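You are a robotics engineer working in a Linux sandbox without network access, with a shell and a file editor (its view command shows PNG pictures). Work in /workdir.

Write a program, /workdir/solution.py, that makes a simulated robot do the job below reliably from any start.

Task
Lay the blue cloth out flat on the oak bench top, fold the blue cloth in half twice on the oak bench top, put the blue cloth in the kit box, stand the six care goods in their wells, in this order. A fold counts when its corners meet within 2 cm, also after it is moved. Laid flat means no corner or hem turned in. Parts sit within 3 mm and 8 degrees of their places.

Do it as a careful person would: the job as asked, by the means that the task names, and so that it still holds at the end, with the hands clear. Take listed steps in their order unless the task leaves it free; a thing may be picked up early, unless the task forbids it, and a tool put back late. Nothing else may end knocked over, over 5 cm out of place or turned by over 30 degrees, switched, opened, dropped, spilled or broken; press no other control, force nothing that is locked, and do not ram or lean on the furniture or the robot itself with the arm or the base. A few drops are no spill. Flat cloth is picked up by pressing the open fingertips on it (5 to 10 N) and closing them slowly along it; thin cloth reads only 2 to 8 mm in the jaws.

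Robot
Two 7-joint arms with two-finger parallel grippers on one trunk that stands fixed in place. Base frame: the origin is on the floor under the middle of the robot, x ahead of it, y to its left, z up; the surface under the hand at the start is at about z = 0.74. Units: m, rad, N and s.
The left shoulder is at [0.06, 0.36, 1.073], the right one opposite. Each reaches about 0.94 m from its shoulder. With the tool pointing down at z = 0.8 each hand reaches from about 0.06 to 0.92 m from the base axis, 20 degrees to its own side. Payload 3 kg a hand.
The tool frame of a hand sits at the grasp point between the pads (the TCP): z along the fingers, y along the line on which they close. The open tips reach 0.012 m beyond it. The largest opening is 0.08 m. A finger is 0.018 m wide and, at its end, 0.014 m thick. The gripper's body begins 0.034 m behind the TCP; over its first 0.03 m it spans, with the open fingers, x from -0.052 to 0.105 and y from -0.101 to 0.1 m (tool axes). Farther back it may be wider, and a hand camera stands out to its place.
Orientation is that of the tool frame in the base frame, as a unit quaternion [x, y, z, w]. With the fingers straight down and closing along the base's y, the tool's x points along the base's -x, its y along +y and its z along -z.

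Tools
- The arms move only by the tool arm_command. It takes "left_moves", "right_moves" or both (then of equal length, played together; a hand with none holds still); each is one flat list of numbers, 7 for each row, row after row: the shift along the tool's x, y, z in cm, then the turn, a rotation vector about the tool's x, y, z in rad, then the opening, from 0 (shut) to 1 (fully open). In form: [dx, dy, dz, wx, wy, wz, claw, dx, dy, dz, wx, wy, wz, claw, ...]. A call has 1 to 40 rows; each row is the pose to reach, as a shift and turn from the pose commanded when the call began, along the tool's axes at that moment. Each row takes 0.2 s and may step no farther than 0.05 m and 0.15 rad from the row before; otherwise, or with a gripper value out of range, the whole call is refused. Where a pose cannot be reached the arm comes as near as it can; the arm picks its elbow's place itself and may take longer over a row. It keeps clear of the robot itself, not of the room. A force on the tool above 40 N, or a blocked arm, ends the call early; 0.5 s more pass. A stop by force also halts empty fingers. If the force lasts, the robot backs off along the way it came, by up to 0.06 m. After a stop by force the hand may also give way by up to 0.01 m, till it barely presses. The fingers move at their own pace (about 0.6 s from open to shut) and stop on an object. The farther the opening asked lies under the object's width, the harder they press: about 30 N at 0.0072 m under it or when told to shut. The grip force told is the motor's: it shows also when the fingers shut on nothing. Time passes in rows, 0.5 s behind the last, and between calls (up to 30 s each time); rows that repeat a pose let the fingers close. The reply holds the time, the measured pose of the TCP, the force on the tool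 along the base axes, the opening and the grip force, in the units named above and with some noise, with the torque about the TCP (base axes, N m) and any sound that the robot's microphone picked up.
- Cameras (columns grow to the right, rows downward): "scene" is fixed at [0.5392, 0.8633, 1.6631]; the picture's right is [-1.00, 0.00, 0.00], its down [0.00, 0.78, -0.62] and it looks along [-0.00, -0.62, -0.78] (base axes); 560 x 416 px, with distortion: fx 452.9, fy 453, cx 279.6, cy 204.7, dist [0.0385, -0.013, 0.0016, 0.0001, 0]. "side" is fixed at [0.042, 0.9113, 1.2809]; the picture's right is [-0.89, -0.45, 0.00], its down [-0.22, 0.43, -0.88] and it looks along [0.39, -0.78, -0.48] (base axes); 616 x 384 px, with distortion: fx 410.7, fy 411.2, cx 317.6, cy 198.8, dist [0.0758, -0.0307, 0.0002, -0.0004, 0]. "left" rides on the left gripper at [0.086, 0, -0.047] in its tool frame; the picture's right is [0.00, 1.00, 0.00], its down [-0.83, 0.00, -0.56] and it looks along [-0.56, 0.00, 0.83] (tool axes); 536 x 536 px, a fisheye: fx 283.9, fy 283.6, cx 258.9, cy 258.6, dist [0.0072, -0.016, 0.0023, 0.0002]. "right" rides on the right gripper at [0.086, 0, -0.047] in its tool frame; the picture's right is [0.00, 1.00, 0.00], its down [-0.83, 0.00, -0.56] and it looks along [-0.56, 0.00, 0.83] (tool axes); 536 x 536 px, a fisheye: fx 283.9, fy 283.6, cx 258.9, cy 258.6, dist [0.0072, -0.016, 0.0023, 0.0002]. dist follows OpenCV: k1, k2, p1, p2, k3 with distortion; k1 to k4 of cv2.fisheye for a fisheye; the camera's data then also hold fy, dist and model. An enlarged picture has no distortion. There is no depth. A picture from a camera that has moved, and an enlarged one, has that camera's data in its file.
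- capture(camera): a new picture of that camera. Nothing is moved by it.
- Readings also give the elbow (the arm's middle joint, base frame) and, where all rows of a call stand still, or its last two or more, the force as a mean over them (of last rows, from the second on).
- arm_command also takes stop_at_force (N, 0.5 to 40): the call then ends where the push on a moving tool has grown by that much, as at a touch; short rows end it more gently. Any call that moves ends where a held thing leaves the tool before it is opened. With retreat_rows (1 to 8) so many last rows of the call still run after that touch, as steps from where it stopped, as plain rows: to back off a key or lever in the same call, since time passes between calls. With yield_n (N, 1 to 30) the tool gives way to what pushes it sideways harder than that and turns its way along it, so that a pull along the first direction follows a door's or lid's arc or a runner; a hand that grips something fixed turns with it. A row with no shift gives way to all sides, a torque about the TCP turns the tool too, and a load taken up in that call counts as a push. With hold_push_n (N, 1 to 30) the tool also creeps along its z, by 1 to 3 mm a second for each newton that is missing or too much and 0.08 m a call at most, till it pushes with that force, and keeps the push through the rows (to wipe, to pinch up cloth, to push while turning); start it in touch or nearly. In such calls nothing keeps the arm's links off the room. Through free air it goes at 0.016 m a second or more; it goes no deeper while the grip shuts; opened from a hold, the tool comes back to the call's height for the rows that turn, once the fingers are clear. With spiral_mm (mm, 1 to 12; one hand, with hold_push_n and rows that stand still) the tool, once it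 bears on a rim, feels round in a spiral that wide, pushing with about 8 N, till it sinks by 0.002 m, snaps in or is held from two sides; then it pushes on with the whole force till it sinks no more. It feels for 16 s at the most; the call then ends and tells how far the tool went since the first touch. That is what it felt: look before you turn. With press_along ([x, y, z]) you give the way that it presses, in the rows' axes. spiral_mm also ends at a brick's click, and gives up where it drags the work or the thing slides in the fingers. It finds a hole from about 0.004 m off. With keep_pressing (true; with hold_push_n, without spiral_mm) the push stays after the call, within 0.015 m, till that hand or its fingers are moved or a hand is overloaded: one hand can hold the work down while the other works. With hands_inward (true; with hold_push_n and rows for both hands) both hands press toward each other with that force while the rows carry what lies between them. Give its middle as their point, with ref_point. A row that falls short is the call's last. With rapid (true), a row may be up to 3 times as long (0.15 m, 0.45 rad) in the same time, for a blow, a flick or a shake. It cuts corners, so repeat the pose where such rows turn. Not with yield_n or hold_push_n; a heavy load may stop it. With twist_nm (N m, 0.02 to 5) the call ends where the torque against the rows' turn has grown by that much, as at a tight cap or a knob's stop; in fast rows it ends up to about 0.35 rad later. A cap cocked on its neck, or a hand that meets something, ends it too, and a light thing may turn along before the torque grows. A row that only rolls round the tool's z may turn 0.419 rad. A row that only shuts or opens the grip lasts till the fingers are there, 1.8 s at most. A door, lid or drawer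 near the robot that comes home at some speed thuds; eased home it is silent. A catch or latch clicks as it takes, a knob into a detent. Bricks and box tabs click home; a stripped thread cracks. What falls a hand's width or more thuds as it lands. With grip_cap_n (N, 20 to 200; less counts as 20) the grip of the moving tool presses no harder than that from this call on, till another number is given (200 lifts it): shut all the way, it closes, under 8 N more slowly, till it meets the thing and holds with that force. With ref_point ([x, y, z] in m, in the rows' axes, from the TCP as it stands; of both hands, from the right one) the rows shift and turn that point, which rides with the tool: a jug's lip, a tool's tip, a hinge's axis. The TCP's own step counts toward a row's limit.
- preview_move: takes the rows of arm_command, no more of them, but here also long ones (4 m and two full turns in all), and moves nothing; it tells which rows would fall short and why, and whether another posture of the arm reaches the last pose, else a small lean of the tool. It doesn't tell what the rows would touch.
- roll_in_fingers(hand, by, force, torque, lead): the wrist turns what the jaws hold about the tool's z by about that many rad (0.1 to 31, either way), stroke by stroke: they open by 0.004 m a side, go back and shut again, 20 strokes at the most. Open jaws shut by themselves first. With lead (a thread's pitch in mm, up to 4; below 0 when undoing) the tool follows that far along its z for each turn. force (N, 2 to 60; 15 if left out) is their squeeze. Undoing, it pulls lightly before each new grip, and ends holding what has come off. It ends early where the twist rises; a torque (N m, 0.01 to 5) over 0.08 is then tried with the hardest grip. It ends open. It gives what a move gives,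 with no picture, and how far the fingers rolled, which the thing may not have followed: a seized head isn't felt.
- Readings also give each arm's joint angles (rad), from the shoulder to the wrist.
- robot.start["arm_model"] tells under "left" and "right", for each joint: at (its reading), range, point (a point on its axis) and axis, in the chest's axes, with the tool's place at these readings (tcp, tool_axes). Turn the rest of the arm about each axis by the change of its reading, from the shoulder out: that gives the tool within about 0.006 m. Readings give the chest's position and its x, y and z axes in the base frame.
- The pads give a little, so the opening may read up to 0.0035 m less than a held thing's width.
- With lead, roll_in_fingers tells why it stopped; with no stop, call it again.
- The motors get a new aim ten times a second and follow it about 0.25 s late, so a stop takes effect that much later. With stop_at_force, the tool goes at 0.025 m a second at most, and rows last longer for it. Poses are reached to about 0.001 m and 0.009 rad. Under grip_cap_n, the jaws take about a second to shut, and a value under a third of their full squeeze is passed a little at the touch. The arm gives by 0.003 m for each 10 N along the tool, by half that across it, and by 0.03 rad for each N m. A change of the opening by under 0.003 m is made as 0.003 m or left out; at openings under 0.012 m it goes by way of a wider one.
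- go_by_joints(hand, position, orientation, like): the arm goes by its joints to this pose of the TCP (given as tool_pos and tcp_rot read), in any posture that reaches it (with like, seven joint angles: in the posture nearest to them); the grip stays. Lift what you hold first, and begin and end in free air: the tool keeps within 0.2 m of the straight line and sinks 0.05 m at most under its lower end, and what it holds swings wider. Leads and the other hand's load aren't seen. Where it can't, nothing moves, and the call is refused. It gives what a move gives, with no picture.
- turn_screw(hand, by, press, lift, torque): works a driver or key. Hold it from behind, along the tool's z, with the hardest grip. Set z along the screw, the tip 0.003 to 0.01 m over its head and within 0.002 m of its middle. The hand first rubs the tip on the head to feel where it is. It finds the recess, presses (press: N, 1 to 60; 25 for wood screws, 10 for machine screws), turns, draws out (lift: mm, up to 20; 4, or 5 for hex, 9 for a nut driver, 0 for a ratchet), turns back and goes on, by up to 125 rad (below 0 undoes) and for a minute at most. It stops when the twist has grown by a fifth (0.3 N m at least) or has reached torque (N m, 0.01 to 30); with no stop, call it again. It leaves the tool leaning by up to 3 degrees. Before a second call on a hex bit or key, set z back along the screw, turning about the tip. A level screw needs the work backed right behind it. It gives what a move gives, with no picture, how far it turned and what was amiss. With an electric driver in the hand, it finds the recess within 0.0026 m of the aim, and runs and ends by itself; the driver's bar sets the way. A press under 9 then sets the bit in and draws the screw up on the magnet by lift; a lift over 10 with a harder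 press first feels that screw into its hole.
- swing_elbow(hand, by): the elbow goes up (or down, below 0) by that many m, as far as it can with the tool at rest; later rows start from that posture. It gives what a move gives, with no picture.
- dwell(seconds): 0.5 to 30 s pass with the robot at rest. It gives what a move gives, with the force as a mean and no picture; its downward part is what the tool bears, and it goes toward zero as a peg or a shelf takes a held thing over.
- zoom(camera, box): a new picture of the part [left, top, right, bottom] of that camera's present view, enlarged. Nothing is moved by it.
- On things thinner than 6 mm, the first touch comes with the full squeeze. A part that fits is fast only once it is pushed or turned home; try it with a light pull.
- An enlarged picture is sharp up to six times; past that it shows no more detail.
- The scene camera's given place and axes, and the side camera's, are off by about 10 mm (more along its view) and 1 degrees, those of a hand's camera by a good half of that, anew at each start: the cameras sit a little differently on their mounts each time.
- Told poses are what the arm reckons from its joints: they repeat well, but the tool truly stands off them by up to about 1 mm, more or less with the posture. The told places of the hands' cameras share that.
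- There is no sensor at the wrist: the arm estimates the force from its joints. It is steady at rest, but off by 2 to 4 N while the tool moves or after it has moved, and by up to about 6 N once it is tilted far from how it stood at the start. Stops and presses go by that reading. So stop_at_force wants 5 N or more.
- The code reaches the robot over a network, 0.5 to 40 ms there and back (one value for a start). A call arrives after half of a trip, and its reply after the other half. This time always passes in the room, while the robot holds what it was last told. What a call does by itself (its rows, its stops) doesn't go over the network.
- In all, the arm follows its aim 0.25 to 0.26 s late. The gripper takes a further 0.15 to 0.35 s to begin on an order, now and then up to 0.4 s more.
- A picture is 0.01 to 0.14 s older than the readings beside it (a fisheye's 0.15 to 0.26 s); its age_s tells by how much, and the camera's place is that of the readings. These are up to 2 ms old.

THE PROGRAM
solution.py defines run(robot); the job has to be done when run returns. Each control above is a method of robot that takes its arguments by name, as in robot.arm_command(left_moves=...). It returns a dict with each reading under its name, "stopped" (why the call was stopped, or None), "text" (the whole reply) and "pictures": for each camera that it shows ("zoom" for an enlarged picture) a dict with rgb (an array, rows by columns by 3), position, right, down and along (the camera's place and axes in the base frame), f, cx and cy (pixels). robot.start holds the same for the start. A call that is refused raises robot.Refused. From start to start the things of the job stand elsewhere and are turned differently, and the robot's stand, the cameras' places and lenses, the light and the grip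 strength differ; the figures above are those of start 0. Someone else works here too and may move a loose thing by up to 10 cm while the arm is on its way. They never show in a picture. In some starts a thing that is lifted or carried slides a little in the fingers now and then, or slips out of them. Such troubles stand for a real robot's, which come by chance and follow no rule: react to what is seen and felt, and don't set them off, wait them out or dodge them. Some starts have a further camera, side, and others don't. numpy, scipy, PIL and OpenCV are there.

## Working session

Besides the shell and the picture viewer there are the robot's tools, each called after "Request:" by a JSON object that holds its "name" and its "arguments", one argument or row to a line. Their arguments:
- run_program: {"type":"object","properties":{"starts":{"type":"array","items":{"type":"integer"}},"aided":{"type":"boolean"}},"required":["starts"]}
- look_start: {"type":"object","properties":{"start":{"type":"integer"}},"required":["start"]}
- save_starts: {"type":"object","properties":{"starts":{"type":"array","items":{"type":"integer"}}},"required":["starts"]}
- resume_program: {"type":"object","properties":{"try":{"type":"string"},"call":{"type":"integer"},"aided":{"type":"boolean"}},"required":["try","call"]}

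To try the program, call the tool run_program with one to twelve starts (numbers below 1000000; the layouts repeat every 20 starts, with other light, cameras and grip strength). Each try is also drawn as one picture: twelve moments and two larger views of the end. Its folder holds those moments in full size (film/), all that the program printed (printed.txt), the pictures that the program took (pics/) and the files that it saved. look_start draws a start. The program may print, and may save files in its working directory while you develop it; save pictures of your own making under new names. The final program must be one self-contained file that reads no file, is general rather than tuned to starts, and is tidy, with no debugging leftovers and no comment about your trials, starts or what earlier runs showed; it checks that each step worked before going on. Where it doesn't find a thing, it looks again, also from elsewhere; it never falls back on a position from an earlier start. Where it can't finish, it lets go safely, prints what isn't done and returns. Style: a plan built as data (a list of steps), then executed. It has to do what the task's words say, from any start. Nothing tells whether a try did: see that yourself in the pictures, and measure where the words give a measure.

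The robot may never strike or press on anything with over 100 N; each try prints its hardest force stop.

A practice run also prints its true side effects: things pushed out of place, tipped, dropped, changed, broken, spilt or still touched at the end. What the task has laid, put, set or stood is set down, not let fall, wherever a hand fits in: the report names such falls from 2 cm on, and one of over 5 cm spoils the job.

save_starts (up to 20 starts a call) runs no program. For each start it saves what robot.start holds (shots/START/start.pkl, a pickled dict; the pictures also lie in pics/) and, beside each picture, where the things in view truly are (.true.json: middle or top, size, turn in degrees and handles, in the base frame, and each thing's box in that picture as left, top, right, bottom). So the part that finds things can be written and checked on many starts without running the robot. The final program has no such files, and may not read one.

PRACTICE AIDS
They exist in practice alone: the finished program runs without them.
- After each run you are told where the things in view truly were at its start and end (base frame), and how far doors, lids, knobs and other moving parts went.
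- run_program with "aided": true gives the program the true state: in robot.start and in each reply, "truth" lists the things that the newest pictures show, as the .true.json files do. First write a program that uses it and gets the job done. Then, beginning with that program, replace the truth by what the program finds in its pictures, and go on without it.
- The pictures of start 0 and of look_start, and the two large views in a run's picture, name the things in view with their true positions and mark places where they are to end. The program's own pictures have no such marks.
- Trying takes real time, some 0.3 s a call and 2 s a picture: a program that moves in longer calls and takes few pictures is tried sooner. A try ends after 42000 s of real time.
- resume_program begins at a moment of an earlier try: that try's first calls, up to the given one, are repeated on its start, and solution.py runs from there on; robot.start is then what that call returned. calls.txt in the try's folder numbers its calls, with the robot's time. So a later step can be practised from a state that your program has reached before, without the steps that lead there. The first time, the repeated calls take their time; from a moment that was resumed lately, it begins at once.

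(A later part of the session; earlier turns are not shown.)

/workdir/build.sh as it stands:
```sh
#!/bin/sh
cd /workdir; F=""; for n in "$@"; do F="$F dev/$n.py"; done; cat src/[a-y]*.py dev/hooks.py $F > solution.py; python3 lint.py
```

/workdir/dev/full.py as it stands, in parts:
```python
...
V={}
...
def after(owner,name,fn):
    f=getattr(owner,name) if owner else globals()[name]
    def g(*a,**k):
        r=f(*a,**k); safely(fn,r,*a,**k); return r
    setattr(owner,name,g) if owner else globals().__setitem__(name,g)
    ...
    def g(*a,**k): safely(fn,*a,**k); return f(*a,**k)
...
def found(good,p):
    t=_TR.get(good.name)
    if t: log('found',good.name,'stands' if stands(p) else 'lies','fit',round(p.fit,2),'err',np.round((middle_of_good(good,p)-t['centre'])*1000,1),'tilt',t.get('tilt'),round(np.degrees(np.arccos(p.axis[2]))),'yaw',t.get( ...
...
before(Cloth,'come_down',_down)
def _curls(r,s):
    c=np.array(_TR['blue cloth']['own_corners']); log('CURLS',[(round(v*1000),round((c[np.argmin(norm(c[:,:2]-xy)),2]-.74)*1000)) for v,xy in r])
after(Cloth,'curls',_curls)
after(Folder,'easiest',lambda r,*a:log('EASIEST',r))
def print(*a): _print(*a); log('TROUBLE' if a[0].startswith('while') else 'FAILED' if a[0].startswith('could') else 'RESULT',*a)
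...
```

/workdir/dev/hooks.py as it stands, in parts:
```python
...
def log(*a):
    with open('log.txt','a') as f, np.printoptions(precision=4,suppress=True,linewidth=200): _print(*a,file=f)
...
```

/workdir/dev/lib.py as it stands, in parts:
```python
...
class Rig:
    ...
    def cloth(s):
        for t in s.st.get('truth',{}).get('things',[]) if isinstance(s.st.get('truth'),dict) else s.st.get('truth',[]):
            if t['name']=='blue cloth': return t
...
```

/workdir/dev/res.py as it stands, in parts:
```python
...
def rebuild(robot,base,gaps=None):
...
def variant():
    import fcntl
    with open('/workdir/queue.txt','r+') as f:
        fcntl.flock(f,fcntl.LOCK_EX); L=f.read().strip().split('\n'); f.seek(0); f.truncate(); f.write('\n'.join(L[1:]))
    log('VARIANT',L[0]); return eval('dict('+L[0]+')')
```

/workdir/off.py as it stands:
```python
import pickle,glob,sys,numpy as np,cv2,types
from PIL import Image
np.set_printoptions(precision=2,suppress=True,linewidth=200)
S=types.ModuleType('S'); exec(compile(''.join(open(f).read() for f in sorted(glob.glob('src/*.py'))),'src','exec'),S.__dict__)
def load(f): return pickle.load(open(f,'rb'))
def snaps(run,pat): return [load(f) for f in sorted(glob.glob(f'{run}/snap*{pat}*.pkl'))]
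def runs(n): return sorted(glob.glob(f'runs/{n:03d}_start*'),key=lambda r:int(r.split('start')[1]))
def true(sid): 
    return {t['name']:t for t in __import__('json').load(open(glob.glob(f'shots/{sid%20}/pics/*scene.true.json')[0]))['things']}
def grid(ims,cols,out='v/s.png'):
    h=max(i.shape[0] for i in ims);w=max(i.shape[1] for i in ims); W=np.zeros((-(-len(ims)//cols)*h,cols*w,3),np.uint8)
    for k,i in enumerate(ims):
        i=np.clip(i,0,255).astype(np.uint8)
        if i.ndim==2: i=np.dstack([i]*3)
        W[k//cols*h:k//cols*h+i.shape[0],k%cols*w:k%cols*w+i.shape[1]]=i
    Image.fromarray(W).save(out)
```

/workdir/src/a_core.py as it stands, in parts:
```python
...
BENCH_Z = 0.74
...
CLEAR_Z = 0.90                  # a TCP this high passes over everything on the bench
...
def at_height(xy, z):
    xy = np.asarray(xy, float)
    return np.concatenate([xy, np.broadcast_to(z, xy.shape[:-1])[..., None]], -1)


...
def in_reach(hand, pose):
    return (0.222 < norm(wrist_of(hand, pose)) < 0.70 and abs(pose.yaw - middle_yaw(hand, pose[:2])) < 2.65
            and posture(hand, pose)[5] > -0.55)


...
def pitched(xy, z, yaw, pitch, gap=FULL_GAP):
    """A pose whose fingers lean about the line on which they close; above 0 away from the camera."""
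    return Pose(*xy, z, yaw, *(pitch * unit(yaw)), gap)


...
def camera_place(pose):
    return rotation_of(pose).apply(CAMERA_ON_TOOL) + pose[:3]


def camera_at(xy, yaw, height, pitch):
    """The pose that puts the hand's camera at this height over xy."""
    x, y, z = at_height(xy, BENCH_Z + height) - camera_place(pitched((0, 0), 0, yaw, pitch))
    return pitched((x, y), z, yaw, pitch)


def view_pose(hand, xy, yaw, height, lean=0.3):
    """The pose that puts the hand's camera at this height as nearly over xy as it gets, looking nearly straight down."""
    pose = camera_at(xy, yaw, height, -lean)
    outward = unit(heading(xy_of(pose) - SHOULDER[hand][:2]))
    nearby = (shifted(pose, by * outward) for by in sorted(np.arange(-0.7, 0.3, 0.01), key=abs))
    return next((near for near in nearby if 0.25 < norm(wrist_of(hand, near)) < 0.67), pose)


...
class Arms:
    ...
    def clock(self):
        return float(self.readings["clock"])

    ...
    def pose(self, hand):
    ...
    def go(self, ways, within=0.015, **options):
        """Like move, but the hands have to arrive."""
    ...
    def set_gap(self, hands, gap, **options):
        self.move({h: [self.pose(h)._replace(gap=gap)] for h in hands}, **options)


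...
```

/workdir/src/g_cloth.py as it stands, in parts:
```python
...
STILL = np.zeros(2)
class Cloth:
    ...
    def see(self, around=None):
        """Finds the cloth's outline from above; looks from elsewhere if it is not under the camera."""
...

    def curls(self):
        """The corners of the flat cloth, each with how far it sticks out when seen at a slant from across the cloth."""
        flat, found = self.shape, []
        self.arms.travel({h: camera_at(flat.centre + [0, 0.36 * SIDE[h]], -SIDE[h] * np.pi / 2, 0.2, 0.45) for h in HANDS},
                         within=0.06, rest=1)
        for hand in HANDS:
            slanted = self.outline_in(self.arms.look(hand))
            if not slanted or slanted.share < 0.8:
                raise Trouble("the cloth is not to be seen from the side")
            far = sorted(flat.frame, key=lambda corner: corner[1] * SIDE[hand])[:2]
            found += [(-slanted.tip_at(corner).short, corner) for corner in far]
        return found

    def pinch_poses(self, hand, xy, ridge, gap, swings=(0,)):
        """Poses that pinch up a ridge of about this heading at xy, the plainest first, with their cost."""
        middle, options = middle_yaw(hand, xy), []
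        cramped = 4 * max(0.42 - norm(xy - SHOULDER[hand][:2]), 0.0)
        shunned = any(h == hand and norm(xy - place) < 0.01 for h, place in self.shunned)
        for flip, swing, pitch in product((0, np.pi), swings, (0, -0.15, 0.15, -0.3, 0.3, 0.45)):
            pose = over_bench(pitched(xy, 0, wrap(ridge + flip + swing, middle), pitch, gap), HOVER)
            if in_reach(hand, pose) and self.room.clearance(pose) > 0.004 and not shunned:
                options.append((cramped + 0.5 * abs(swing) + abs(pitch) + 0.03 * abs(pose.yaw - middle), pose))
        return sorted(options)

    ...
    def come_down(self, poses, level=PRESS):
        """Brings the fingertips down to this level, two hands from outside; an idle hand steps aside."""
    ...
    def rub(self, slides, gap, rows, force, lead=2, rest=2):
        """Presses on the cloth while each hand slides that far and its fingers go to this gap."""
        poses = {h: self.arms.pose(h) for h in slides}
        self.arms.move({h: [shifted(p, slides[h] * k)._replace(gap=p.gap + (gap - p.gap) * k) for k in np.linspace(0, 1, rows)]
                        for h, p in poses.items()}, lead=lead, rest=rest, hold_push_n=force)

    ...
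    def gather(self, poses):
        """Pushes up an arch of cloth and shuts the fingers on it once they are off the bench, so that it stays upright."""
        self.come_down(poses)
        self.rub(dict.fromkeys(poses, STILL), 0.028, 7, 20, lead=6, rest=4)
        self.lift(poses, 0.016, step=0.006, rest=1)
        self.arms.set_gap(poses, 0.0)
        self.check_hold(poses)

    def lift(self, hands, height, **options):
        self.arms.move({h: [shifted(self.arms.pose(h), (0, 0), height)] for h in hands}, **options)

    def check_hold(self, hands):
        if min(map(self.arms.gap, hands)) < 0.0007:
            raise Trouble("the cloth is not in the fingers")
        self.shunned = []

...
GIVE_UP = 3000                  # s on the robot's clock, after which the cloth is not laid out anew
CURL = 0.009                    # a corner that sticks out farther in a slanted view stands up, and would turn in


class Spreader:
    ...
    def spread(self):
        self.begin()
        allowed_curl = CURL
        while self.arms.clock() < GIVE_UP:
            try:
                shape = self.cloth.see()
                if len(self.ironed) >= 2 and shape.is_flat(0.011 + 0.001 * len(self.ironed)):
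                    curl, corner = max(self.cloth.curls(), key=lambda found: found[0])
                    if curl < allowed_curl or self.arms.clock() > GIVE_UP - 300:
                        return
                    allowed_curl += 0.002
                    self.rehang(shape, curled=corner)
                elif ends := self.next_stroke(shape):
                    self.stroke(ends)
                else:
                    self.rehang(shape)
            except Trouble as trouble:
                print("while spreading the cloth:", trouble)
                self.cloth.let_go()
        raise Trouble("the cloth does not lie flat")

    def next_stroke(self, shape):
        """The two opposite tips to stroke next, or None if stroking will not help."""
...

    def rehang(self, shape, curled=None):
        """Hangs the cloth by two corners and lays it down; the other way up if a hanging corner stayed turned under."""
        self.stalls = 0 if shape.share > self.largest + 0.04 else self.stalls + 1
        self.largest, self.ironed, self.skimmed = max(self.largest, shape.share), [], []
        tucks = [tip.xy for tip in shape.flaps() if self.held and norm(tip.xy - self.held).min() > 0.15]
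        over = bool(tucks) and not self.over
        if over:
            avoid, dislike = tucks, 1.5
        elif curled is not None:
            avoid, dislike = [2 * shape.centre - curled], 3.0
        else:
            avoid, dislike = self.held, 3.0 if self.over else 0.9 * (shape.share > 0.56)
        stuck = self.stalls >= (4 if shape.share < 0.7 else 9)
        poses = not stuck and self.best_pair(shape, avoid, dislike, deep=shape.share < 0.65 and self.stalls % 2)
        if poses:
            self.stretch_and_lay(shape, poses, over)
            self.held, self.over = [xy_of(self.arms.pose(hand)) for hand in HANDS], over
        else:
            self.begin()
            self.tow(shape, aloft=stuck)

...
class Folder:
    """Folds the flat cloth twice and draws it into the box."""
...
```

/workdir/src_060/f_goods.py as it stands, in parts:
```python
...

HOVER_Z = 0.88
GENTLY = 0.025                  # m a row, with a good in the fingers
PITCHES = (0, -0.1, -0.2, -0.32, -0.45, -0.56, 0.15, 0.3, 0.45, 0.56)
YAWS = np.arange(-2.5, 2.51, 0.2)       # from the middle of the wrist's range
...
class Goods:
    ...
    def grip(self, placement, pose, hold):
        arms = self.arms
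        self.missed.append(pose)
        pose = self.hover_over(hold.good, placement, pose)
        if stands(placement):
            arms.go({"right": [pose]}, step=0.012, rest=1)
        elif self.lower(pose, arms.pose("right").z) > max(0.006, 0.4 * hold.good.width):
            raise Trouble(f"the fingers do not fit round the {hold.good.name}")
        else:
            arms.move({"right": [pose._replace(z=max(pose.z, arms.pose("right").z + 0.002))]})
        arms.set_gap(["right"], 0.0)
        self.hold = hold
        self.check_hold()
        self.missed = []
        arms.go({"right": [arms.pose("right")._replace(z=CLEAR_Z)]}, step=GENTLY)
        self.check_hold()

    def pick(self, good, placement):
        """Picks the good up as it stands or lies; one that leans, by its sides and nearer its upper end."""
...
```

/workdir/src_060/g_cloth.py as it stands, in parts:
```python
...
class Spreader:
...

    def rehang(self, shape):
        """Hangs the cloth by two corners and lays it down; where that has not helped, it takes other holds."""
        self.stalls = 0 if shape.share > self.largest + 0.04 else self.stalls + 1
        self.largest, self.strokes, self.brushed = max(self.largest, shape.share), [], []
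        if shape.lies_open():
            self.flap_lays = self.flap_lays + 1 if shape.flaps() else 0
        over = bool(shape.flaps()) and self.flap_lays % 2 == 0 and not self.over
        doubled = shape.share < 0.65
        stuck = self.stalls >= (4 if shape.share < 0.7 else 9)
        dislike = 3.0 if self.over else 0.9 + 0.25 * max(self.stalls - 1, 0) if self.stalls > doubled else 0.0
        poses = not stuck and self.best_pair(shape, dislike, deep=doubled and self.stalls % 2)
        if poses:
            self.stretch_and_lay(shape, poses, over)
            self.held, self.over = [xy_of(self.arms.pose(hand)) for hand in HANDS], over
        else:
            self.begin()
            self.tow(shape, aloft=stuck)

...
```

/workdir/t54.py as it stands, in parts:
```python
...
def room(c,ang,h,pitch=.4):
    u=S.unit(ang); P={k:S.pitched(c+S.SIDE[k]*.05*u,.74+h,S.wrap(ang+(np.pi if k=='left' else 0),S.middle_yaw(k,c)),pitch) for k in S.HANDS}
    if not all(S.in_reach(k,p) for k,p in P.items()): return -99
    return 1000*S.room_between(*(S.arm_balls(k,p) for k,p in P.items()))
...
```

```bash
cd /workdir && ls runs/065_start119 runs/065_start119/pics | tail -30; cat dev/x.py; cat rs.sh; cat t62.py; cat t38.py
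```

```text
226_right.json
226_right.png
240_right.json
240_right.png
250_right.json
250_right.png
259_right.json
259_right.png
269_right.json
269_right.png
271_left.json
271_left.png
272_right.json
272_right.png
284_right.json
284_right.png
296_right.json
296_right.png
298_right.json
298_right.png
308_right.json
308_right.png
310_right.json
310_right.png
316_right.json
316_right.png
318_right.json
318_right.png
320_scene.json
320_scene.png
def corners(): return np.array(_TR['blue cloth']['own_corners'])
def I(v): return np.int32(np.round(np.array(v)*1000)).tolist()
def run(robot):
    V.update(variant()); g=V.get; a,room,C=rebuild(robot,g('base','065_start102')); F=Folder(C); room.look_at_box=lambda:None
    TAG[0]='see'; s=C.see(room.work-[.05,0]); centre,lines=s.middle_lines(); ridge=wrap(heading(min(lines,key=norm)),SLANT,np.pi); u=unit(ridge); t=unit(ridge+np.pi/2)
    c0=corners(); o=np.argsort(c0[:,:2]@t); (Lb,Ub),(Lt,Ut)=[sorted(x,key=lambda i:c0[i,2]) for x in(o[:2],o[2:])]; o=[Ub,Lb,Lt,Ut]; sg=np.array([1,1,-1,-1])
    def tell(tag,cam='left'):
        TAG[0]=tag; a.call('capture',camera=cam); c=corners()[o]; d=c-c0[o]
        log('RES',tag.ljust(9),'in',I(sg*(d[:,:2]@t)),'lat',I(d[:,:2]@u),'z',I(c[:,2]-.74),'top',_TR['blue cloth']['top_z'],[a.gap(h) for h in HANDS],'hands',I([(xy_of(a.pose(h))-centre)@t for h in HANDS]),I([a.pose(h).z-.74 for h in HANDS]))
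    log('RES oblong',I(-sg*((c0[o,:2]-centre)@t)))
    poses={h:over_bench(pitched(centre+g('shift',0)*t+g('half',.05)*SIDE[h]*u,0,wrap(yaw,middle_yaw(h,centre)),.4,g('gap',.08)),HOVER) for h,yaw in zip(HANDS,(ridge+np.pi,ridge))}
    C.come_down(poses); first=True
    for op,*x in g('steps'):
        if op=='rub': C.rub(dict.fromkeys(poses,STILL),x[0],max(2,int((a.asked_gap['left']-x[0])/.008)+1),x[1] if x[1:] else 20,lead=6 if first else 1,rest=4 if x[0] else 6); first=False
        if op=='lift': C.lift(poses,x[0],step=.006,rest=1)
        if op=='shut': a.set_gap(poses,x[0] if x else 0.)
        if op=='slow': a.move({h:[a.pose(h)._replace(gap=v) for v in np.linspace(a.asked_gap[h],0,x[0])] for h in HANDS},rest=4)
        if op=='side': a.move({h:[shifted(a.pose(h),x[0]*t)] for h in HANDS},step=.006,rest=1)
        tell(op+str(x[0] if x else ''))
    poses={h:a.pose(h) for h in HANDS}; a.go(C.carry(poses,[(middle_of(poses),.17,0)],a.span()+.002),step=.035,rest=2); tell('hang')
#!/bin/sh
for r in "$@"; do f=$(ls runs/${r}_start*/log.txt); echo "$r $(grep -o 'real=[0-9]*' $f | tail -1)"; grep -h 'RES\|VARIANT\|STOP' $f | cut -c1-170; done
from off import *
# edge-on crops of the jaws, upright; one row per run
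ims=[]; R=[sorted(glob.glob(glob.glob(f'runs/{r}_start*')[0]+'/snap*_left.pkl')) for r in sys.argv[1:]]; R=[[f for f in F if '_see' not in f] for F in R]; n=max(map(len,R))
for r,F in zip(sys.argv[1:],R):
    for f in F:
        p=load(f)['pic']['rgb']; p=p[90:450,80:440] if 'hang' in f else p[265:465,160:360]; p=cv2.resize(np.uint8(255*(p/255)**.7)[::-1,::-1],(300,300),interpolation=cv2.INTER_CUBIC)
        cv2.putText(p,r+' '+f.split('_')[-2],(4,290),0,.5,(255,255,0),1); ims.append(p)
    ims+=[np.zeros((300,300,3))]*(n-len(F))
grid(ims,n)
from off import *
# t38.py cols px run/start:n,n : whole pictures
cols=int(sys.argv[1]); N=int(sys.argv[2]); ims=[]
for a in sys.argv[3:]:
    r,_,ns=a.partition(':'); run=f'runs/{r.replace("/","_start")}'
    for n in ns.split(','):
        f=glob.glob(run+f'/snap{int(n):03d}*.pkl')[0]; d=load(f); p=np.ascontiguousarray(d['pic']['rgb']); k=N/max(p.shape[:2])
        p=cv2.resize(p,None,fx=k,fy=k,interpolation=cv2.INTER_CUBIC); cv2.putText(p,f'{r}:{n}',(4,14),0,.5,(255,255,0),1); ims.append(p)
grid(ims,cols)
```

```bash
cd /workdir && ls runs/065_start119/*.pkl | tail -8; cat t60.py; head -30 off.py
```

```text
runs/065_start119/snap038_see_fold-cloth-half_right.pkl
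runs/065_start119/snap039_see_fold-cloth-again_right.pkl
runs/065_start119/snap040_see_put-cloth-box_right.pkl
runs/065_start119/snap041_see_put-cloth-box_right.pkl
runs/065_start119/snap042_see_put-cloth-box_right.pkl
runs/065_start119/snap043_see_lay-cloth-flat_right.pkl
runs/065_start119/snap044_see_lay-cloth-flat_right.pkl
runs/065_start119/snap045_see_lay-cloth-flat_scene.pkl
from off import *
# t60.py cols px halfsize(m) run/start:n,n : enhanced plan views round the cloth
cols=int(sys.argv[1]); N=int(sys.argv[2]); h=float(sys.argv[3]); ims=[]
for a in sys.argv[4:]:
    r,_,ns=a.partition(':'); run=f'runs/{r.replace("/","_start")}'
    for n in ns.split(','):
        d=load(glob.glob(run+f'/snap{int(n):03d}*.pkl')[0]); v=S.View(d['pic'],d['mount']); v.colour=np.float32(d['pic']['rgb'])
        C=np.array(d['cloth']['own_corners']); c=np.array(d['cloth']['centre'][:2]); g=2*h/N
        p=v.plan(c-h,c+h,.743,g)[:N,:N]; m=np.median(p[N//2-30:N//2+30,N//2-30:N//2+30].reshape(-1,3),0); p=np.ascontiguousarray(np.clip((p-m)*2.5+[90,130,190],0,255).astype(np.uint8)[::-1,::-1])
        for i in np.argsort(C[:,2]):
            q=N-1-(C[i,:2]-c+h)/g; cv2.circle(p,(int(q[1]),int(q[0])),2,(255,0,0),-1); cv2.putText(p,f'{(C[i,2]-.74)*1000:.0f}',(int(q[1])+3,int(q[0])),0,.35,(255,255,255),1)
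        cv2.putText(p,f'{r}:{n}',(4,14),0,.5,(0,0,0),1); ims.append(p)
grid(ims,cols)
import pickle,glob,sys,numpy as np,cv2,types
from PIL import Image
np.set_printoptions(precision=2,suppress=True,linewidth=200)
S=types.ModuleType('S'); exec(compile(''.join(open(f).read() for f in sorted(glob.glob('src/*.py'))),'src','exec'),S.__dict__)
def load(f): return pickle.load(open(f,'rb'))
def snaps(run,pat): return [load(f) for f in sorted(glob.glob(f'{run}/snap*{pat}*.pkl'))]
def runs(n): return sorted(glob.glob(f'runs/{n:03d}_start*'),key=lambda r:int(r.split('start')[1]))
def true(sid): 
    return {t['name']:t for t in __import__('json').load(open(glob.glob(f'shots/{sid%20}/pics/*scene.true.json')[0]))['things']}
def grid(ims,cols,out='v/s.png'):
    h=max(i.shape[0] for i in ims);w=max(i.shape[1] for i in ims); W=np.zeros((-(-len(ims)//cols)*h,cols*w,3),np.uint8)
    for k,i in enumerate(ims):
        i=np.clip(i,0,255).astype(np.uint8)
        if i.ndim==2: i=np.dstack([i]*3)
        W[k//cols*h:k//cols*h+i.shape[0],k%cols*w:k%cols*w+i.shape[1]]=i
    Image.fromarray(W).save(out)
```

```bash
cd /workdir && python3 t38.py 3 536 065/119:39,40,41,42,43,44
```

```text
(no output)
```

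View /workdir/v/s.png

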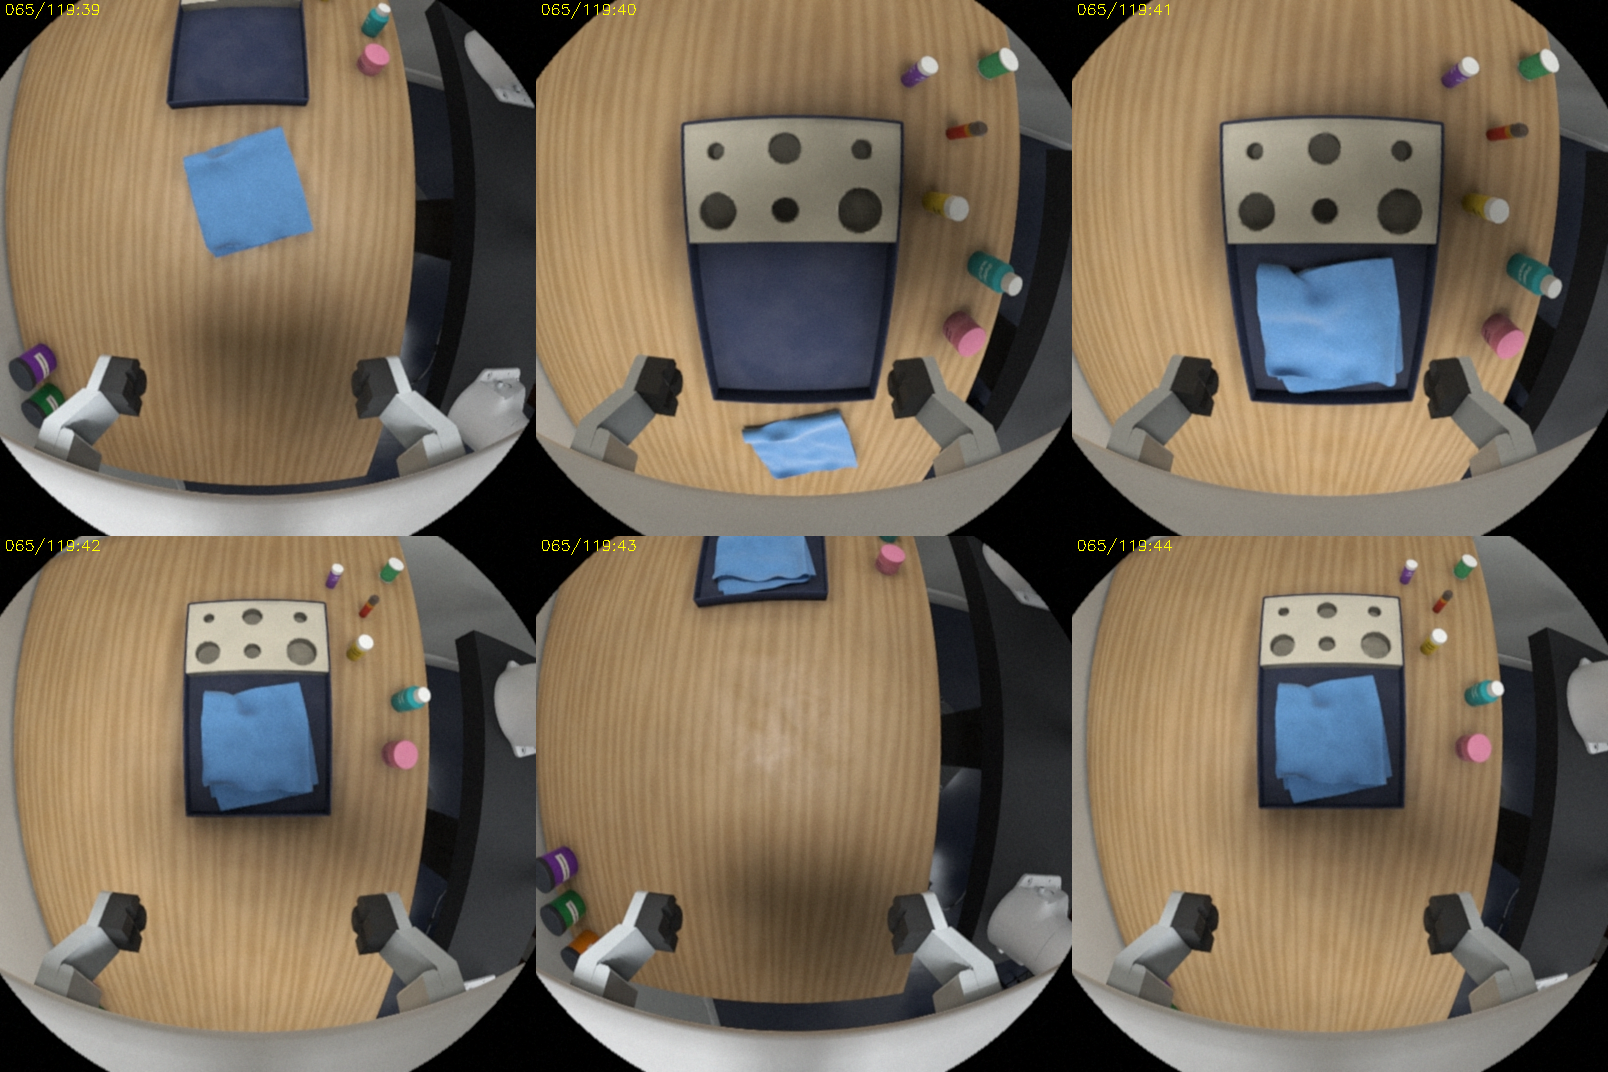

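```bash
cd /workdir && cp -r src src_065 && python3 - <<'E'
import re
p='src/g_cloth.py'; s=open(p).read()
a=s.index('    def curls(self):'); b=s.index('    def pinch_poses(')
s=s[:a]+s[b:]
s=s.replace('''        """Pushes up an arch of cloth and shuts the fingers on it once they are off the bench, so that it stays upright."""
        self.come_down(poses)
        self.rub(dict.fromkeys(poses, STILL), 0.028, 7, 20, lead=6, rest=4)
        self.lift(poses, 0.016, step=0.006, rest=1)
        self.arms.set_gap(poses, 0.0)
        self.check_hold(poses)
''','''        """Pinches up two plies: from wide open, and pressing so firmly that the lower one comes along."""
        self.come_down(poses)
        self.rub(dict.fromkeys(poses, STILL), 0.0, 11, 20, lead=6, rest=6)
        self.lift(poses, 0.016, step=0.006, rest=1)
        self.check_hold(poses)
''')
s=s.replace('''CURL = 0.009                    # a corner that sticks out farther in a slanted view stands up, and would turn in
''','')
s=s.replace('''        allowed_curl = CURL
''','')
s=s.replace('''                    curl, corner = max(self.cloth.curls(), key=lambda found: found[0])
                    if curl < allowed_curl or self.arms.clock() > GIVE_UP - 300:
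                        return
                    allowed_curl += 0.002
                    self.rehang(shape, curled=corner)
                elif ends := self.next_stroke(shape):
''','''                    return
                if ends := self.next_stroke(shape):
''')
s=s.replace('def rehang(self, shape, curled=None):','def rehang(self, shape):')
s=s.replace('''        elif curled is not None:
            avoid, dislike = [2 * shape.centre - curled], 3.0
''','')
open(p,'w').write(s)
p='src/f_goods.py'; s=open(p).read()
s=s.replace('''        arms.go({"right": [arms.pose("right")._replace(z=CLEAR_Z)]}, step=GENTLY)
        self.check_hold()

    def pick(''','''        self.lift_away()

    def lift_away(self):
        """Lifts the held good over the others and takes it in from the bench's edge."""
        over = self.arms.pose("right")._replace(z=OVER_GOODS_Z + max(self.hold.height, 0.035))
        inside = over._replace(x=max(over.x, self.room.edges[0] + 0.13), z=CLEAR_Z)
        self.arms.go({"right": [over, inside if in_reach("right", inside) else over._replace(z=CLEAR_Z)]}, step=GENTLY)
        self.check_hold()

    def pick(''')
s=s.replace('''HOVER_Z = 0.88
''','''HOVER_Z = 0.88
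OVER_GOODS_Z = 0.822
''')
open(p,'w').write(s)
p='dev/full.py'; s=open(p).read()
a=s.index('def _curls'); b=s.index("after(Folder,'easiest'")
s=s[:a]+s[b:]
open(p,'w').write(s)
E
grep -n "camera_at" src/*.py; cat dev/res.py; cat t59.py; cat src/e_room.py; grep -n "^GOODS" -A9 src/*.py
```

```text
src/a_core.py:160:def camera_at(xy, yaw, height, pitch):
src/a_core.py:168:    pose = camera_at(xy, yaw, height, -lean)

def report(tag,s=None):
    t=_TR['blue cloth']; c=np.array(t['own_corners'])
    log('SHAPE',tag,*(('area',round(s.area/CLOTH_SIDE**2,3),'frame',np.int32(norm(np.array(s.sides))*1000),'miss',int(s.missing*1000),*((np.int32(s.spans(1)*1000),np.int32(s.spans(2)[:2]*1000)) if s.is_nearly_square() else ()),*(('tips',[round(t.short*1000) for t in s.tips()]) if s.lies_open() else ())) if s else ()),'| open',t['lies_open'],'top',t['top_z'],np.int32([1000*norm(c[i]-c[j]) for i,j in((0,1),(1,2),(2,3),(3,0),(0,2),(1,3))]),np.int32(np.round((c-c.mean(0))[:,:2]*1000)).tolist())
def rebuild(robot,base,gaps=None):
    import glob,re
    a=Arms(robot); room=Room(a); d=f'/workdir/runs/{base}'
    for h in HANDS: a.mount[h]=_pickle.load(open(sorted(glob.glob(f'{d}/snap*see*_{h}.pkl'))[-1],'rb'))['mount']
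    l=[l for l in open(d+'/log.txt') if l.startswith('edges')][0]; v=np.array(list(map(float,re.findall(r'-?\d+\.\d*',l))))
    room.edges,room.bay,room.work=v[:4],v[4:6],v[6:8]; a.walls=(v[1]+.005,v[2]-.005)
    room.wells={g:room.bay+[0,-.145] for g in GOODS}
    for f in sorted(glob.glob(f'{d}/snap*.pkl')):
        for t in _pickle.load(open(f,'rb'))['truth'] or []: _TR[t['name']]=t
    room.goods={g:np.array(_TR[g.name]['centre'][:2]) for g in GOODS}
    C=Cloth(a,room); C.shape=True
    a.asked_gap={h:a.gap(h) if a.gap(h)>.01 else 0.0 for h in HANDS}
    return a,room,C
def variant():
    import fcntl
    with open('/workdir/queue.txt','r+') as f:
        fcntl.flock(f,fcntl.LOCK_EX); L=f.read().strip().split('\n'); f.seek(0); f.truncate(); f.write('\n'.join(L[1:]))
    log('VARIANT',L[0]); return eval('dict('+L[0]+')')
from off import *
import re
I=lambda v:np.int32(np.round(np.array(v)*1000)).tolist()
for run in sorted(sum((glob.glob('runs/'+r+'_start*') for r in sys.argv[1:]),[])):
    L=open(run+'/log.txt').read().split('\n'); last=None; f1=None; hold=''; way=None; sn=None; rub=''
    for k,l in enumerate(L):
        m=re.search(r'snap(\d+).*\(\[\[(.*?)\]\], ',l)
        if l.startswith('#') and m: last=np.array(eval('[['+m.group(2)+']]')); sn=m.group(1)
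        if l.startswith('EASIEST'):
            v=list(map(float,re.findall(r'-?\d+\.\d*',l))); way=np.array(v[2:4]); end=np.array(v[:2])
        if l.startswith('GATHER'): hold=l[7:20]
        if l.startswith('SHAPE f1'): f1=last; w1=way; s1=sn
        if l.startswith('SHAPE f2') and f1 is not None:
            u1=-w1; a1=S.turned(u1,-np.pi/2); o=np.argsort(-f1[:,:2]@a1); (Lb,Ub),(Lt,Ut)=[sorted(e,key=lambda i:f1[i,2]) for e in(o[:2],o[2:])]
            g=lambda c,i,j,al,u:I([(c[i,:2]-c[j,:2])@al,(c[i,:2]-c[j,:2])@u]); u=S.turned(way,np.pi/2)
            print(run[5:],s1,sn,'f1 b',g(f1,Ub,Lb,a1,u1),'t',g(f1,Ut,Lt,-a1,u1),'| f2 (from end) Ub,Lb,Lt,Ut',[I([(end-last[i,:2])@way,(last[i,:2]-end)@u]) for i in(Ub,Lb,Lt,Ut)],'z',I(last[[Ub,Lb,Lt,Ut],2]-.74),'gap',int(1000*S.norm(last[:,None,:2]-last[:,:2]).max()),hold); f1=None

# ---------------------------------------------------------------- what is where

BAY_FROM_WELLS = 0.145          # from the middle of the wells to the middle of the cloth's compartment
BAY_SIDE = 0.182
BOX_TOP_Z = 0.766


class Room:
    """The bench, the box, the goods and the bystanders, as last seen."""

    def __init__(self, arms):
        self.arms = arms
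        self.edges = None           # near x, far x, right y, left y
        self.wells = {}             # good -> place of its well
        self.bay = None             # middle of the cloth's compartment
        self.goods = {}             # good -> place
        self.seated = set()
        self.bystanders = np.zeros((0, 4))
        self.work = None            # middle of the square on which the cloth is worked

    def survey(self):
        """Looks over the bench with both hands, and calibrates their cameras on its edges."""
        arms = self.arms
        views = {h: [arms.look(h)] for h in HANDS}
        for x, y, yaw, height in ((0.54, 0.30, 0.0, 0.42), (0.62, 0.24, np.pi / 2, 0.29), (0.53, 0.26, np.pi, 0.39)):
            arms.travel({h: view_pose(h, (x, y * SIDE[h]), -SIDE[h] * yaw, height) for h in HANDS}, rest=1)
            for h in HANDS:
                views[h].append(arms.look(h))
        arms.mount, self.edges = calibrate(views)
        arms.walls = (self.edges[1] + 0.005, self.edges[2] - 0.005)
        views = views["left"] + views["right"]
        self.measure_box(self.find_box(views[4:]))
        self.look_for_goods(views)
        self.bystanders = self.find_bystanders(views)
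        left_of_box = self.bay[1] + BAY_SIDE / 2 + 0.055 + CLOTH_SIDE / 2
        self.work = np.array([max(self.edges[0] + 0.04 + CLOTH_SIDE / 2, 0.55), max(left_of_box, 0.08)])

    def look_down(self, xy, yaw, height, lean=0.3):
        """A picture of the right hand's camera from over this place."""
        self.arms.reach(view_pose("right", xy, yaw, height, lean), within=0.06, rest=1)
        return self.arms.look("right")

    def find_box(self, views):
        """Roughly where the wells are, in these views or else in closer ones."""
        closer = (self.look_down((self.edges[0] + x, y), 0.0, 0.27) for y in (-0.4, -0.2, 0.0) for x in (0.2, 0.35))
        for view in chain(views, closer):
            wells = find_wells(view, self.edges[[0, 2]], self.edges[[1, 3]], 0.001)
            if len(wells) >= 4:
                return np.median(wells[:, :2], axis=0)
        raise Trouble("the wells are not in view")

    def measure_box(self, around):
        """Looks at the wells from several sides, which also refines the right camera's mount."""
        arms, views, sightings = self.arms, [], []
        arms.park_left()
        for yaw, back in ((np.pi, 0.0), (np.pi / 2, 0.0), (0.0, 0.0), (0.0, 0.07), (np.pi / 4, 0.02), (2.3, 0.04)):
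            arms.reach(pitched(around - back * unit(yaw), 0.91, yaw, 0), within=0.06, rest=1)
            view = arms.look("right")
            wells = find_wells(view, around - 0.22, around + 0.22)
            if len(wells) == len(GOODS):
                around = wells[:, :2].mean(0)
                views.append(view)
                sightings.append(wells)
            if len(views) == 4:
                break
        if len(views) < 3:
            raise Trouble("the six wells were not seen from several sides")
        arms.mount["right"], places = refine_mount(views, sightings, arms.mount["right"])
        self.wells = dict(zip(sorted(GOODS, key=lambda good: good.width), places))
        across = np.linalg.svd(places - places.mean(0))[2][1]
        bays = places.mean(0) + BAY_FROM_WELLS * np.array([across, -across])
        colours = sum(warmth(view.sample(view.colour, at_height(bays[None], BENCH_Z))[0]) for view in views)
        self.bay = bays[np.argmin(colours)]

    def find_bystanders(self, views, grain=0.005):
        """Posts round whatever hides the oak from every view, besides the cloth, the box and the goods."""
        low, high = self.edges[[0, 2]] + 0.02, self.edges[[1, 3]] - 0.02
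        plans = np.array([view.plan(low, high, BENCH_Z, grain) for view in views])
        oak = (warmth(plans) > 0.12) & (warmth(plans) < 0.42)
        blue = (warmth(plans) < -0.12) & (plans[..., 1] > plans[..., 0])
        disc = cv2.getStructuringElement(cv2.MORPH_ELLIPSE, (9, 9))
        cloth = cv2.dilate((~oak.any(0) & (blue.sum(0) > 1)).astype(np.uint8), disc)
        hidden = cv2.morphologyEx((~oak.any(0) & (cloth == 0)).astype(np.uint8), cv2.MORPH_OPEN, disc)
        known = np.array([self.bay, self.wells_middle(), *self.goods.values()])
        rims = [rim[::2] for rim, _ in outlines(hidden, low, grain) if norm(rim.mean(0) - known).min() > 0.08]
        return np.array([[*xy, 0.006, BENCH_Z + 0.10] for rim in rims for xy in rim]).reshape(-1, 4)

    def wells_middle(self):
        return np.mean(list(self.wells.values()), axis=0)

    def box_heading(self):
        return heading(self.wells_middle() - self.bay)

    def follow_box(self, view, least=1):
        """Moves the box, as remembered, onto the empty wells in this view. Returns how far, or None if too few show."""
        seen = find_wells(view, self.wells_middle() - 0.2, self.wells_middle() + 0.2)
        empty = [good for good in GOODS if good not in self.seated]
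        known = np.array([self.wells[good] for good in empty]).reshape(-1, 2)
        alike = np.abs(seen[:, 2:] - [good.width + WELL_PLAY for good in empty]) < 0.003
        options = []
        for (i, k), turn in product(np.argwhere(alike), np.arange(-0.6, 0.61, 0.02)):
            moved = turned(known - known[k], turn) + seen[i, :2]
            near = alike * np.maximum(0.005 - norm(seen[:, None, :2] - moved), 0)
            change = 0.01 * norm(moved - known).mean() + 0.005 * abs(turn)
            options.append((near.sum() - change, turn, np.argwhere(near > 0).tolist()))
        _, turn, pairs = max(options, default=(0, 0, []))
        if len(pairs) < least:
            return None
        now, before = (places[index, :2] for places, index in zip((seen, known), np.transpose(pairs)))

        def follow(xy):
            return turned(xy - before.mean(0), turn) + now.mean(0)

        self.bay = follow(self.bay)
        self.wells = {good: follow(xy) for good, xy in self.wells.items()}
        self.wells.update({empty[k]: seen[i, :2] for i, k in pairs})
        self.goods.update({good: self.wells[good] for good in self.seated})
        return norm(now - before).max()

    def look_at_box(self):
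        """Finds the box again while its wells are empty."""
        for yaw, height in ((np.pi / 2, 0.26), (0.0, 0.36), (np.pi, 0.36)):
            if self.follow_box(self.look_down(self.wells_middle(), yaw, height), least=4) is not None:
                return
        raise Trouble("the box is not to be seen")

    def look_for_goods(self, views, goods=GOODS):
        """Updates the places of the goods that these views show; returns those that they don't."""
        found = {good: find_good(views, good, self.edges) for good in goods}
        self.goods.update({good: xy for good, xy in found.items() if xy is not None})
        return [good for good, xy in found.items() if xy is None]

    def overview(self, good):
        """Looks for the loose goods from high up, and from elsewhere too, until this one has been seen."""
        near, (_, y) = self.edges[0], self.wells_middle()
        last = self.goods.get(good, self.bay)
        self.arms.park_left()
        for xy, yaw, height in (((max(near + 0.22, 0.5), y + 0.05), 0.0, 0.37), ((near + 0.25, y + 0.3), 0.0, 0.37),
                                (last - [0.08, 0], 0.0, 0.26), ((near + 0.15, y + 0.1), np.pi / 2, 0.37),
                                (last + [0, 0.08], np.pi / 2, 0.26), ((near + 0.3, y - 0.05), np.pi, 0.37)):
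            view = self.look_down(xy, yaw, height, 0.4)
            if good not in self.look_for_goods([view], [g for g in GOODS if g not in self.seated]):
                return
        raise Trouble(f"the {good.name} is not to be seen")

    def beyond_box(self, xy):
        """How far outside the box's rim that is; below 0 inside."""
        along, across = turned(xy - self.bay, -self.box_heading())
        return max(abs(across), -along, along - 0.11) - 0.097

    def by_box(self, xy):
        """Whether a fallen good there may rest on the box, or lean on it."""
        return self.beyond_box(xy) < 0.03

    def floors_at(self, xy):
        """The heights on which a good may stand about there."""
        in_bay = (xy - self.bay) @ unit(self.box_heading()) < BAY_SIDE / 2
        inside = [BENCH_Z + 0.005, BENCH_Z + 0.012] if in_bay else [WELL_FLOOR_Z, INSERT_Z]
        return [BENCH_Z] * int(self.beyond_box(xy) > -0.008) + inside * int(self.beyond_box(xy) < 0.003)

    def floor_under(self, good, point):
        """The height down to which the fingers may go at this point on the axis of a fallen good."""
        posts = self.posts(but=good)
        tops = posts[(norm(posts[:, :2] - point[:2]) < 0.015) & (posts[:, 3] < point[2] + 0.004), 3]
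        seen = point[2] - good.width / 2 + 0.002
        raised = self.by_box(point[:2]) and seen > tops.max(initial=BENCH_Z) + 0.005
        return seen if raised else tops.max(initial=BENCH_Z)

    def posts(self, but=None):
        """Everything that stands on the bench, as upright posts."""
        rows = [[*xy, good.width / 2, BENCH_Z + good.height + 0.004 * (good in self.seated)]
                for good, xy in self.goods.items() if good != but]
        for u, v in product(np.arange(-0.09, 0.201, 0.01), np.arange(-0.09, 0.091, 0.01)):
            rim = max(-u, abs(v), u - 0.11) > 0.085
            if rim or u > 0.085:
                rows.append([*(self.bay + turned((u, v), self.box_heading())), 0.006, BOX_TOP_Z if rim else INSERT_Z])
        return np.concatenate([rows, self.bystanders])

    def clearance(self, pose, but=None):
        posts = self.posts(but)
        return clearance(pose, posts[norm(posts[:, :2] - xy_of(pose)) < 0.16], self.arms.walls)

    def goods_clearance(self, pose):
        posts = self.posts()
        return clearance(pose, posts[posts[:, 3] > BOX_TOP_Z], self.arms.walls)

    def in_cloths_way(self, xy):
        """Whether a good there would stand on the work square, or between it and the box."""
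        return xy[1] > self.work[1] - 0.26 or (abs(xy[0] - self.bay[0]) < 0.12 and xy[1] > self.bay[1] - 0.09)

src/c_find.py:13:GOODS = [
src/c_find.py-14-    Good("pink polish jar", 0.038, 0.042, ((325, 370, 0.22, 0.62),),
src/c_find.py-15-         ((0.002, 0.019), (0.0425, 0.019)), (), (0.036, DEEP)),
src/c_find.py-16-    Good("green silk reel", 0.025, 0.046, ((95, 147, 0.28, 1),),
src/c_find.py-17-         ((0.004, 0.0116), (0.045, 0.0116)), ((0.045, 0.013), (0.046, 0.013)), (0.046, PALE)),
src/c_find.py-18-    Good("purple pearl vial", 0.016, 0.050, ((262, 325, 0.25, 1), (245, 262, 0.33, 1)),
src/c_find.py-19-         ((0.001, 0.0072), (0.044, 0.0072)), ((0.044, 0.0083), (0.050, 0.0083)), (0.047, PALE)),
src/c_find.py-20-    Good("yellow wax stick", 0.020, 0.056, ((38, 58, 0.64, 1), (47, 66, 0.5, 1)),
src/c_find.py-21-         ((0.002, 0.0093), (0.048, 0.0093)), ((0.048, 0.0105), (0.056, 0.0105)), (0.053, PALE)),
src/c_find.py-22-    Good("red dusting brush", 0.014, 0.057, ((-6, 20, 0.58, 1), (-20, -6, 0.64, 1)),
```

```bash
cd /workdir && python3 - <<'E'
p='src/a_core.py'; s=open(p).read()
a=s.index('def camera_at('); b=s.index('def view_pose(')
s=s[:a]+s[b:]
s=s.replace('''    pose = camera_at(xy, yaw, height, -lean)
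''','''    x, y, z = at_height(xy, BENCH_Z + height) - camera_place(pitched((0, 0), 0, yaw, -lean))
    pose = pitched((x, y), z, yaw, -lean)
''')
open(p,'w').write(s)
E
cp dev/x.py dev/x_gather.py
cat > dev/x.py <<'E'
def run(robot):
    V.update(variant()); g=V.get; a,room,C=rebuild(robot,g('base','065_start102')); F=Folder(C); room.look_at_box=lambda:None
    TAG[0]='see'; s=C.see(room.work-[.05,0])
    for act in (F.fold_second,F.stow):
        try: act()
        except Trouble as e: log('FAILED',e)
E
./build.sh res full x; echo "limit=100" > queue.txt; python3 t59.py 065
```

```text
attr? room min
attr? goods get
unused start_id
unused thing
065_start100 54 55 f1 b [-2, -7] t [-5, 4] | f2 (from end) Ub,Lb,Lt,Ut [[100, 62], [95, 69], [125, 56], [115, 60]] z [2, 5, 9, 12] gap 32 0.0032 0.0028
065_start101 29 30 f1 b [-1, 0] t [-1, 5] | f2 (from end) Ub,Lb,Lt,Ut [[97, 78], [111, 72], [111, 75], [112, 75]] z [2, 1, 2, 5] gap 14 0.0029 0.0029
065_start102 24 25 f1 b [-11, 0] t [3, 3] | f2 (from end) Ub,Lb,Lt,Ut [[83, 74], [112, 66], [113, 71], [115, 70]] z [1, 1, 3, 5] gap 32 0.0029 0.0026
065_start102 43 44 f1 b [-4, 8] t [-6, 6] | f2 (from end) Ub,Lb,Lt,Ut [[88, 75], [97, 46], [115, 52], [111, 55]] z [2, 1, 4, 13] gap 35 0.0029 0.0026
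065_start103 42 43 f1 b [9, 3] t [-4, 0] | f2 (from end) Ub,Lb,Lt,Ut [[108, 70], [111, 61], [123, 64], [113, 64]] z [1, 2, 6, 16] gap 16 0.0029 0.0031
065_start108 39 40 f1 b [2, 0] t [-4, 3] | f2 (from end) Ub,Lb,Lt,Ut [[91, 61], [99, 56], [123, 58], [113, 66]] z [1, 1, 1, 7] gap 32 0.0029 0.0027
065_start111 53 54 f1 b [-1, -5] t [-8, 0] | f2 (from end) Ub,Lb,Lt,Ut [[101, 83], [93, 89], [103, 86], [88, 83]] z [3, 3, 8, 20] gap 16 0.0028 0.0031
065_start113 28 29 f1 b [12, -2] t [-11, 3] | f2 (from end) Ub,Lb,Lt,Ut [[107, 72], [111, 65], [106, 72], [93, 73]] z [1, 3, 15, 19] gap 19 0.0031 0.0026
065_start117 31 32 f1 b [11, 25] t [3, 4] | f2 (from end) Ub,Lb,Lt,Ut [[83, 88], [109, 59], [112, 54], [115, 54]] z [1, 1, 1, 2] gap 46 0.0029 0.0029
065_start119 22 23 f1 b [6, 4] t [11, -5] | f2 (from end) Ub,Lb,Lt,Ut [[100, 80], [110, 71], [94, 85], [111, 79]] z [1, 3, 1, 3] gap 21 0.0032 0.003 
065_start119 38 39 f1 b [-3, 4] t [-5, 2] | f2 (from end) Ub,Lb,Lt,Ut [[97, 79], [111, 68], [114, 72], [106, 72]] z [3, 2, 3, 15] gap 18 0.003 0.003 [
```

Request:
{"name": "resume_program", "arguments": {
  "try": "065_start102",
  "call": 100,
  "aided": true
}}

```text
start 102: the program ran to its end; ended at 252 s after 21 calls; force stops 0; side effects: none; picture: runs/070_start102/film.png
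truly, at the start (base frame, m): blue cloth middle [0.53, 0.279, 0.759], its own corners [[0.459, 0.334, 0.76], [0.521, 0.277, 0.74], [0.5, 0.222, 0.742], [0.576, 0.364, 0.741]], 26% lying open; oak bench top top [0.59, -0.09, 0.74], turned -90.0 degrees; kit box top [0.5, -0.268, 0.744], turned -90.0 degrees; teal wash bottle middle [0.283, -0.321, 0.775], turned 44.0 degrees; yellow wax stick middle [0.377, -0.058, 0.768], turned -34.0 degrees; pink polish jar middle [0.299, -0.205, 0.761], turned 108.0 degrees; red dusting brush middle [0.355, -0.404, 0.768], turned 11.0 degrees; green silk reel middle [0.36, -0.578, 0.763], turned 87.0 degrees; purple pearl vial middle [0.33, -0.513, 0.765], turned -81.0 degrees; purple seed bead jar middle [0.875, 0.23, 0.782], turned -81.0 degrees; navy kit box middle [0.5, -0.32, 0.753], turned -90.0 degrees; green seed bead jar middle [0.885, 0.32, 0.782], turned -90.0 degrees; orange seed bead jar middle [0.87, 0.41, 0.782], turned -99.0 degrees
truly, at the end (base frame, m): blue cloth middle [0.505, -0.264, 0.747], its own corners [[0.566, -0.185, 0.748], [0.569, -0.186, 0.745], [0.571, -0.205, 0.745], [0.572, -0.202, 0.753]], 26% lying open; oak bench top top [0.59, -0.09, 0.74], turned -90.0 degrees; kit box top [0.5, -0.268, 0.744], turned -90.0 degrees; teal wash bottle middle [0.283, -0.321, 0.775], turned 44.0 degrees; yellow wax stick middle [0.511, -0.538, 0.768], turned -99.0 degrees; pink polish jar middle [0.299, -0.205, 0.761], turned 108.0 degrees; red dusting brush middle [0.355, -0.404, 0.768], turned 11.0 degrees; green silk reel middle [0.36, -0.578, 0.763], turned 87.0 degrees; purple pearl vial middle [0.33, -0.513, 0.765], turned -81.0 degrees; navy kit box middle [0.5, -0.32, 0.753], turned -90.0 degrees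; orange seed bead jar middle [0.87, 0.41, 0.782], turned -99.0 degrees; green seed bead jar middle [0.885, 0.32, 0.782], turned -90.0 degrees
```

```bash
cd /workdir; grep -v '^#' runs/070_start102/log.txt | cut -c1-220; python3 t59.py 070; ls runs/070_start102/*.pkl
```

```text
VARIANT limit=100
SHAPE 0 area 0.499 frame [144 290] miss 7 | open 0.5 top 0.753 [286  11 278   4 275 289] [[-68, 123], [70, -130], [64, -120], [-66, 126]]
EASIEST Lay(end=array([ 0.496 , -0.0893]), way=array([ 0.1987, -0.9801]), sweep=0.26, height=0.16)
DOWN [array([ 0.5222,  0.0702,  0.7606, -2.6319]), array([0.4349, 0.0214, 0.7606, 0.5097])]
hold {'left': 0.0029, 'right': 0.0026}
GATHER 0.0029 0.0026 [ 0.5222  0.0702  0.7606 -2.6319]
hold {'left': 0.0029, 'right': 0.0026}
SHAPE f2 area 0.261 frame [146 150] miss 5 | open 0.26 top 0.754 [ 3 22 23  3 24  5] [[-3, 7], [-2, 5], [5, -16], [-2, 6]]
DOWN [array([ 0.5049, -0.118 ,  0.758 ,  0.1785])]
hold {'right': 0.0022}
SHAPE box area 0.283 frame [151 164] miss 14 | open 0.26 top 0.762 [ 4 19  8 18 20 18] [[-3, 10], [0, 9], [2, -10], [3, -8]]
FAILED the cloth has not stayed folded
runs/070_start102/snap001_see_right.pkl
runs/070_start102/snap002_see_right.pkl
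runs/070_start102/snap003_see_right.pkl
```

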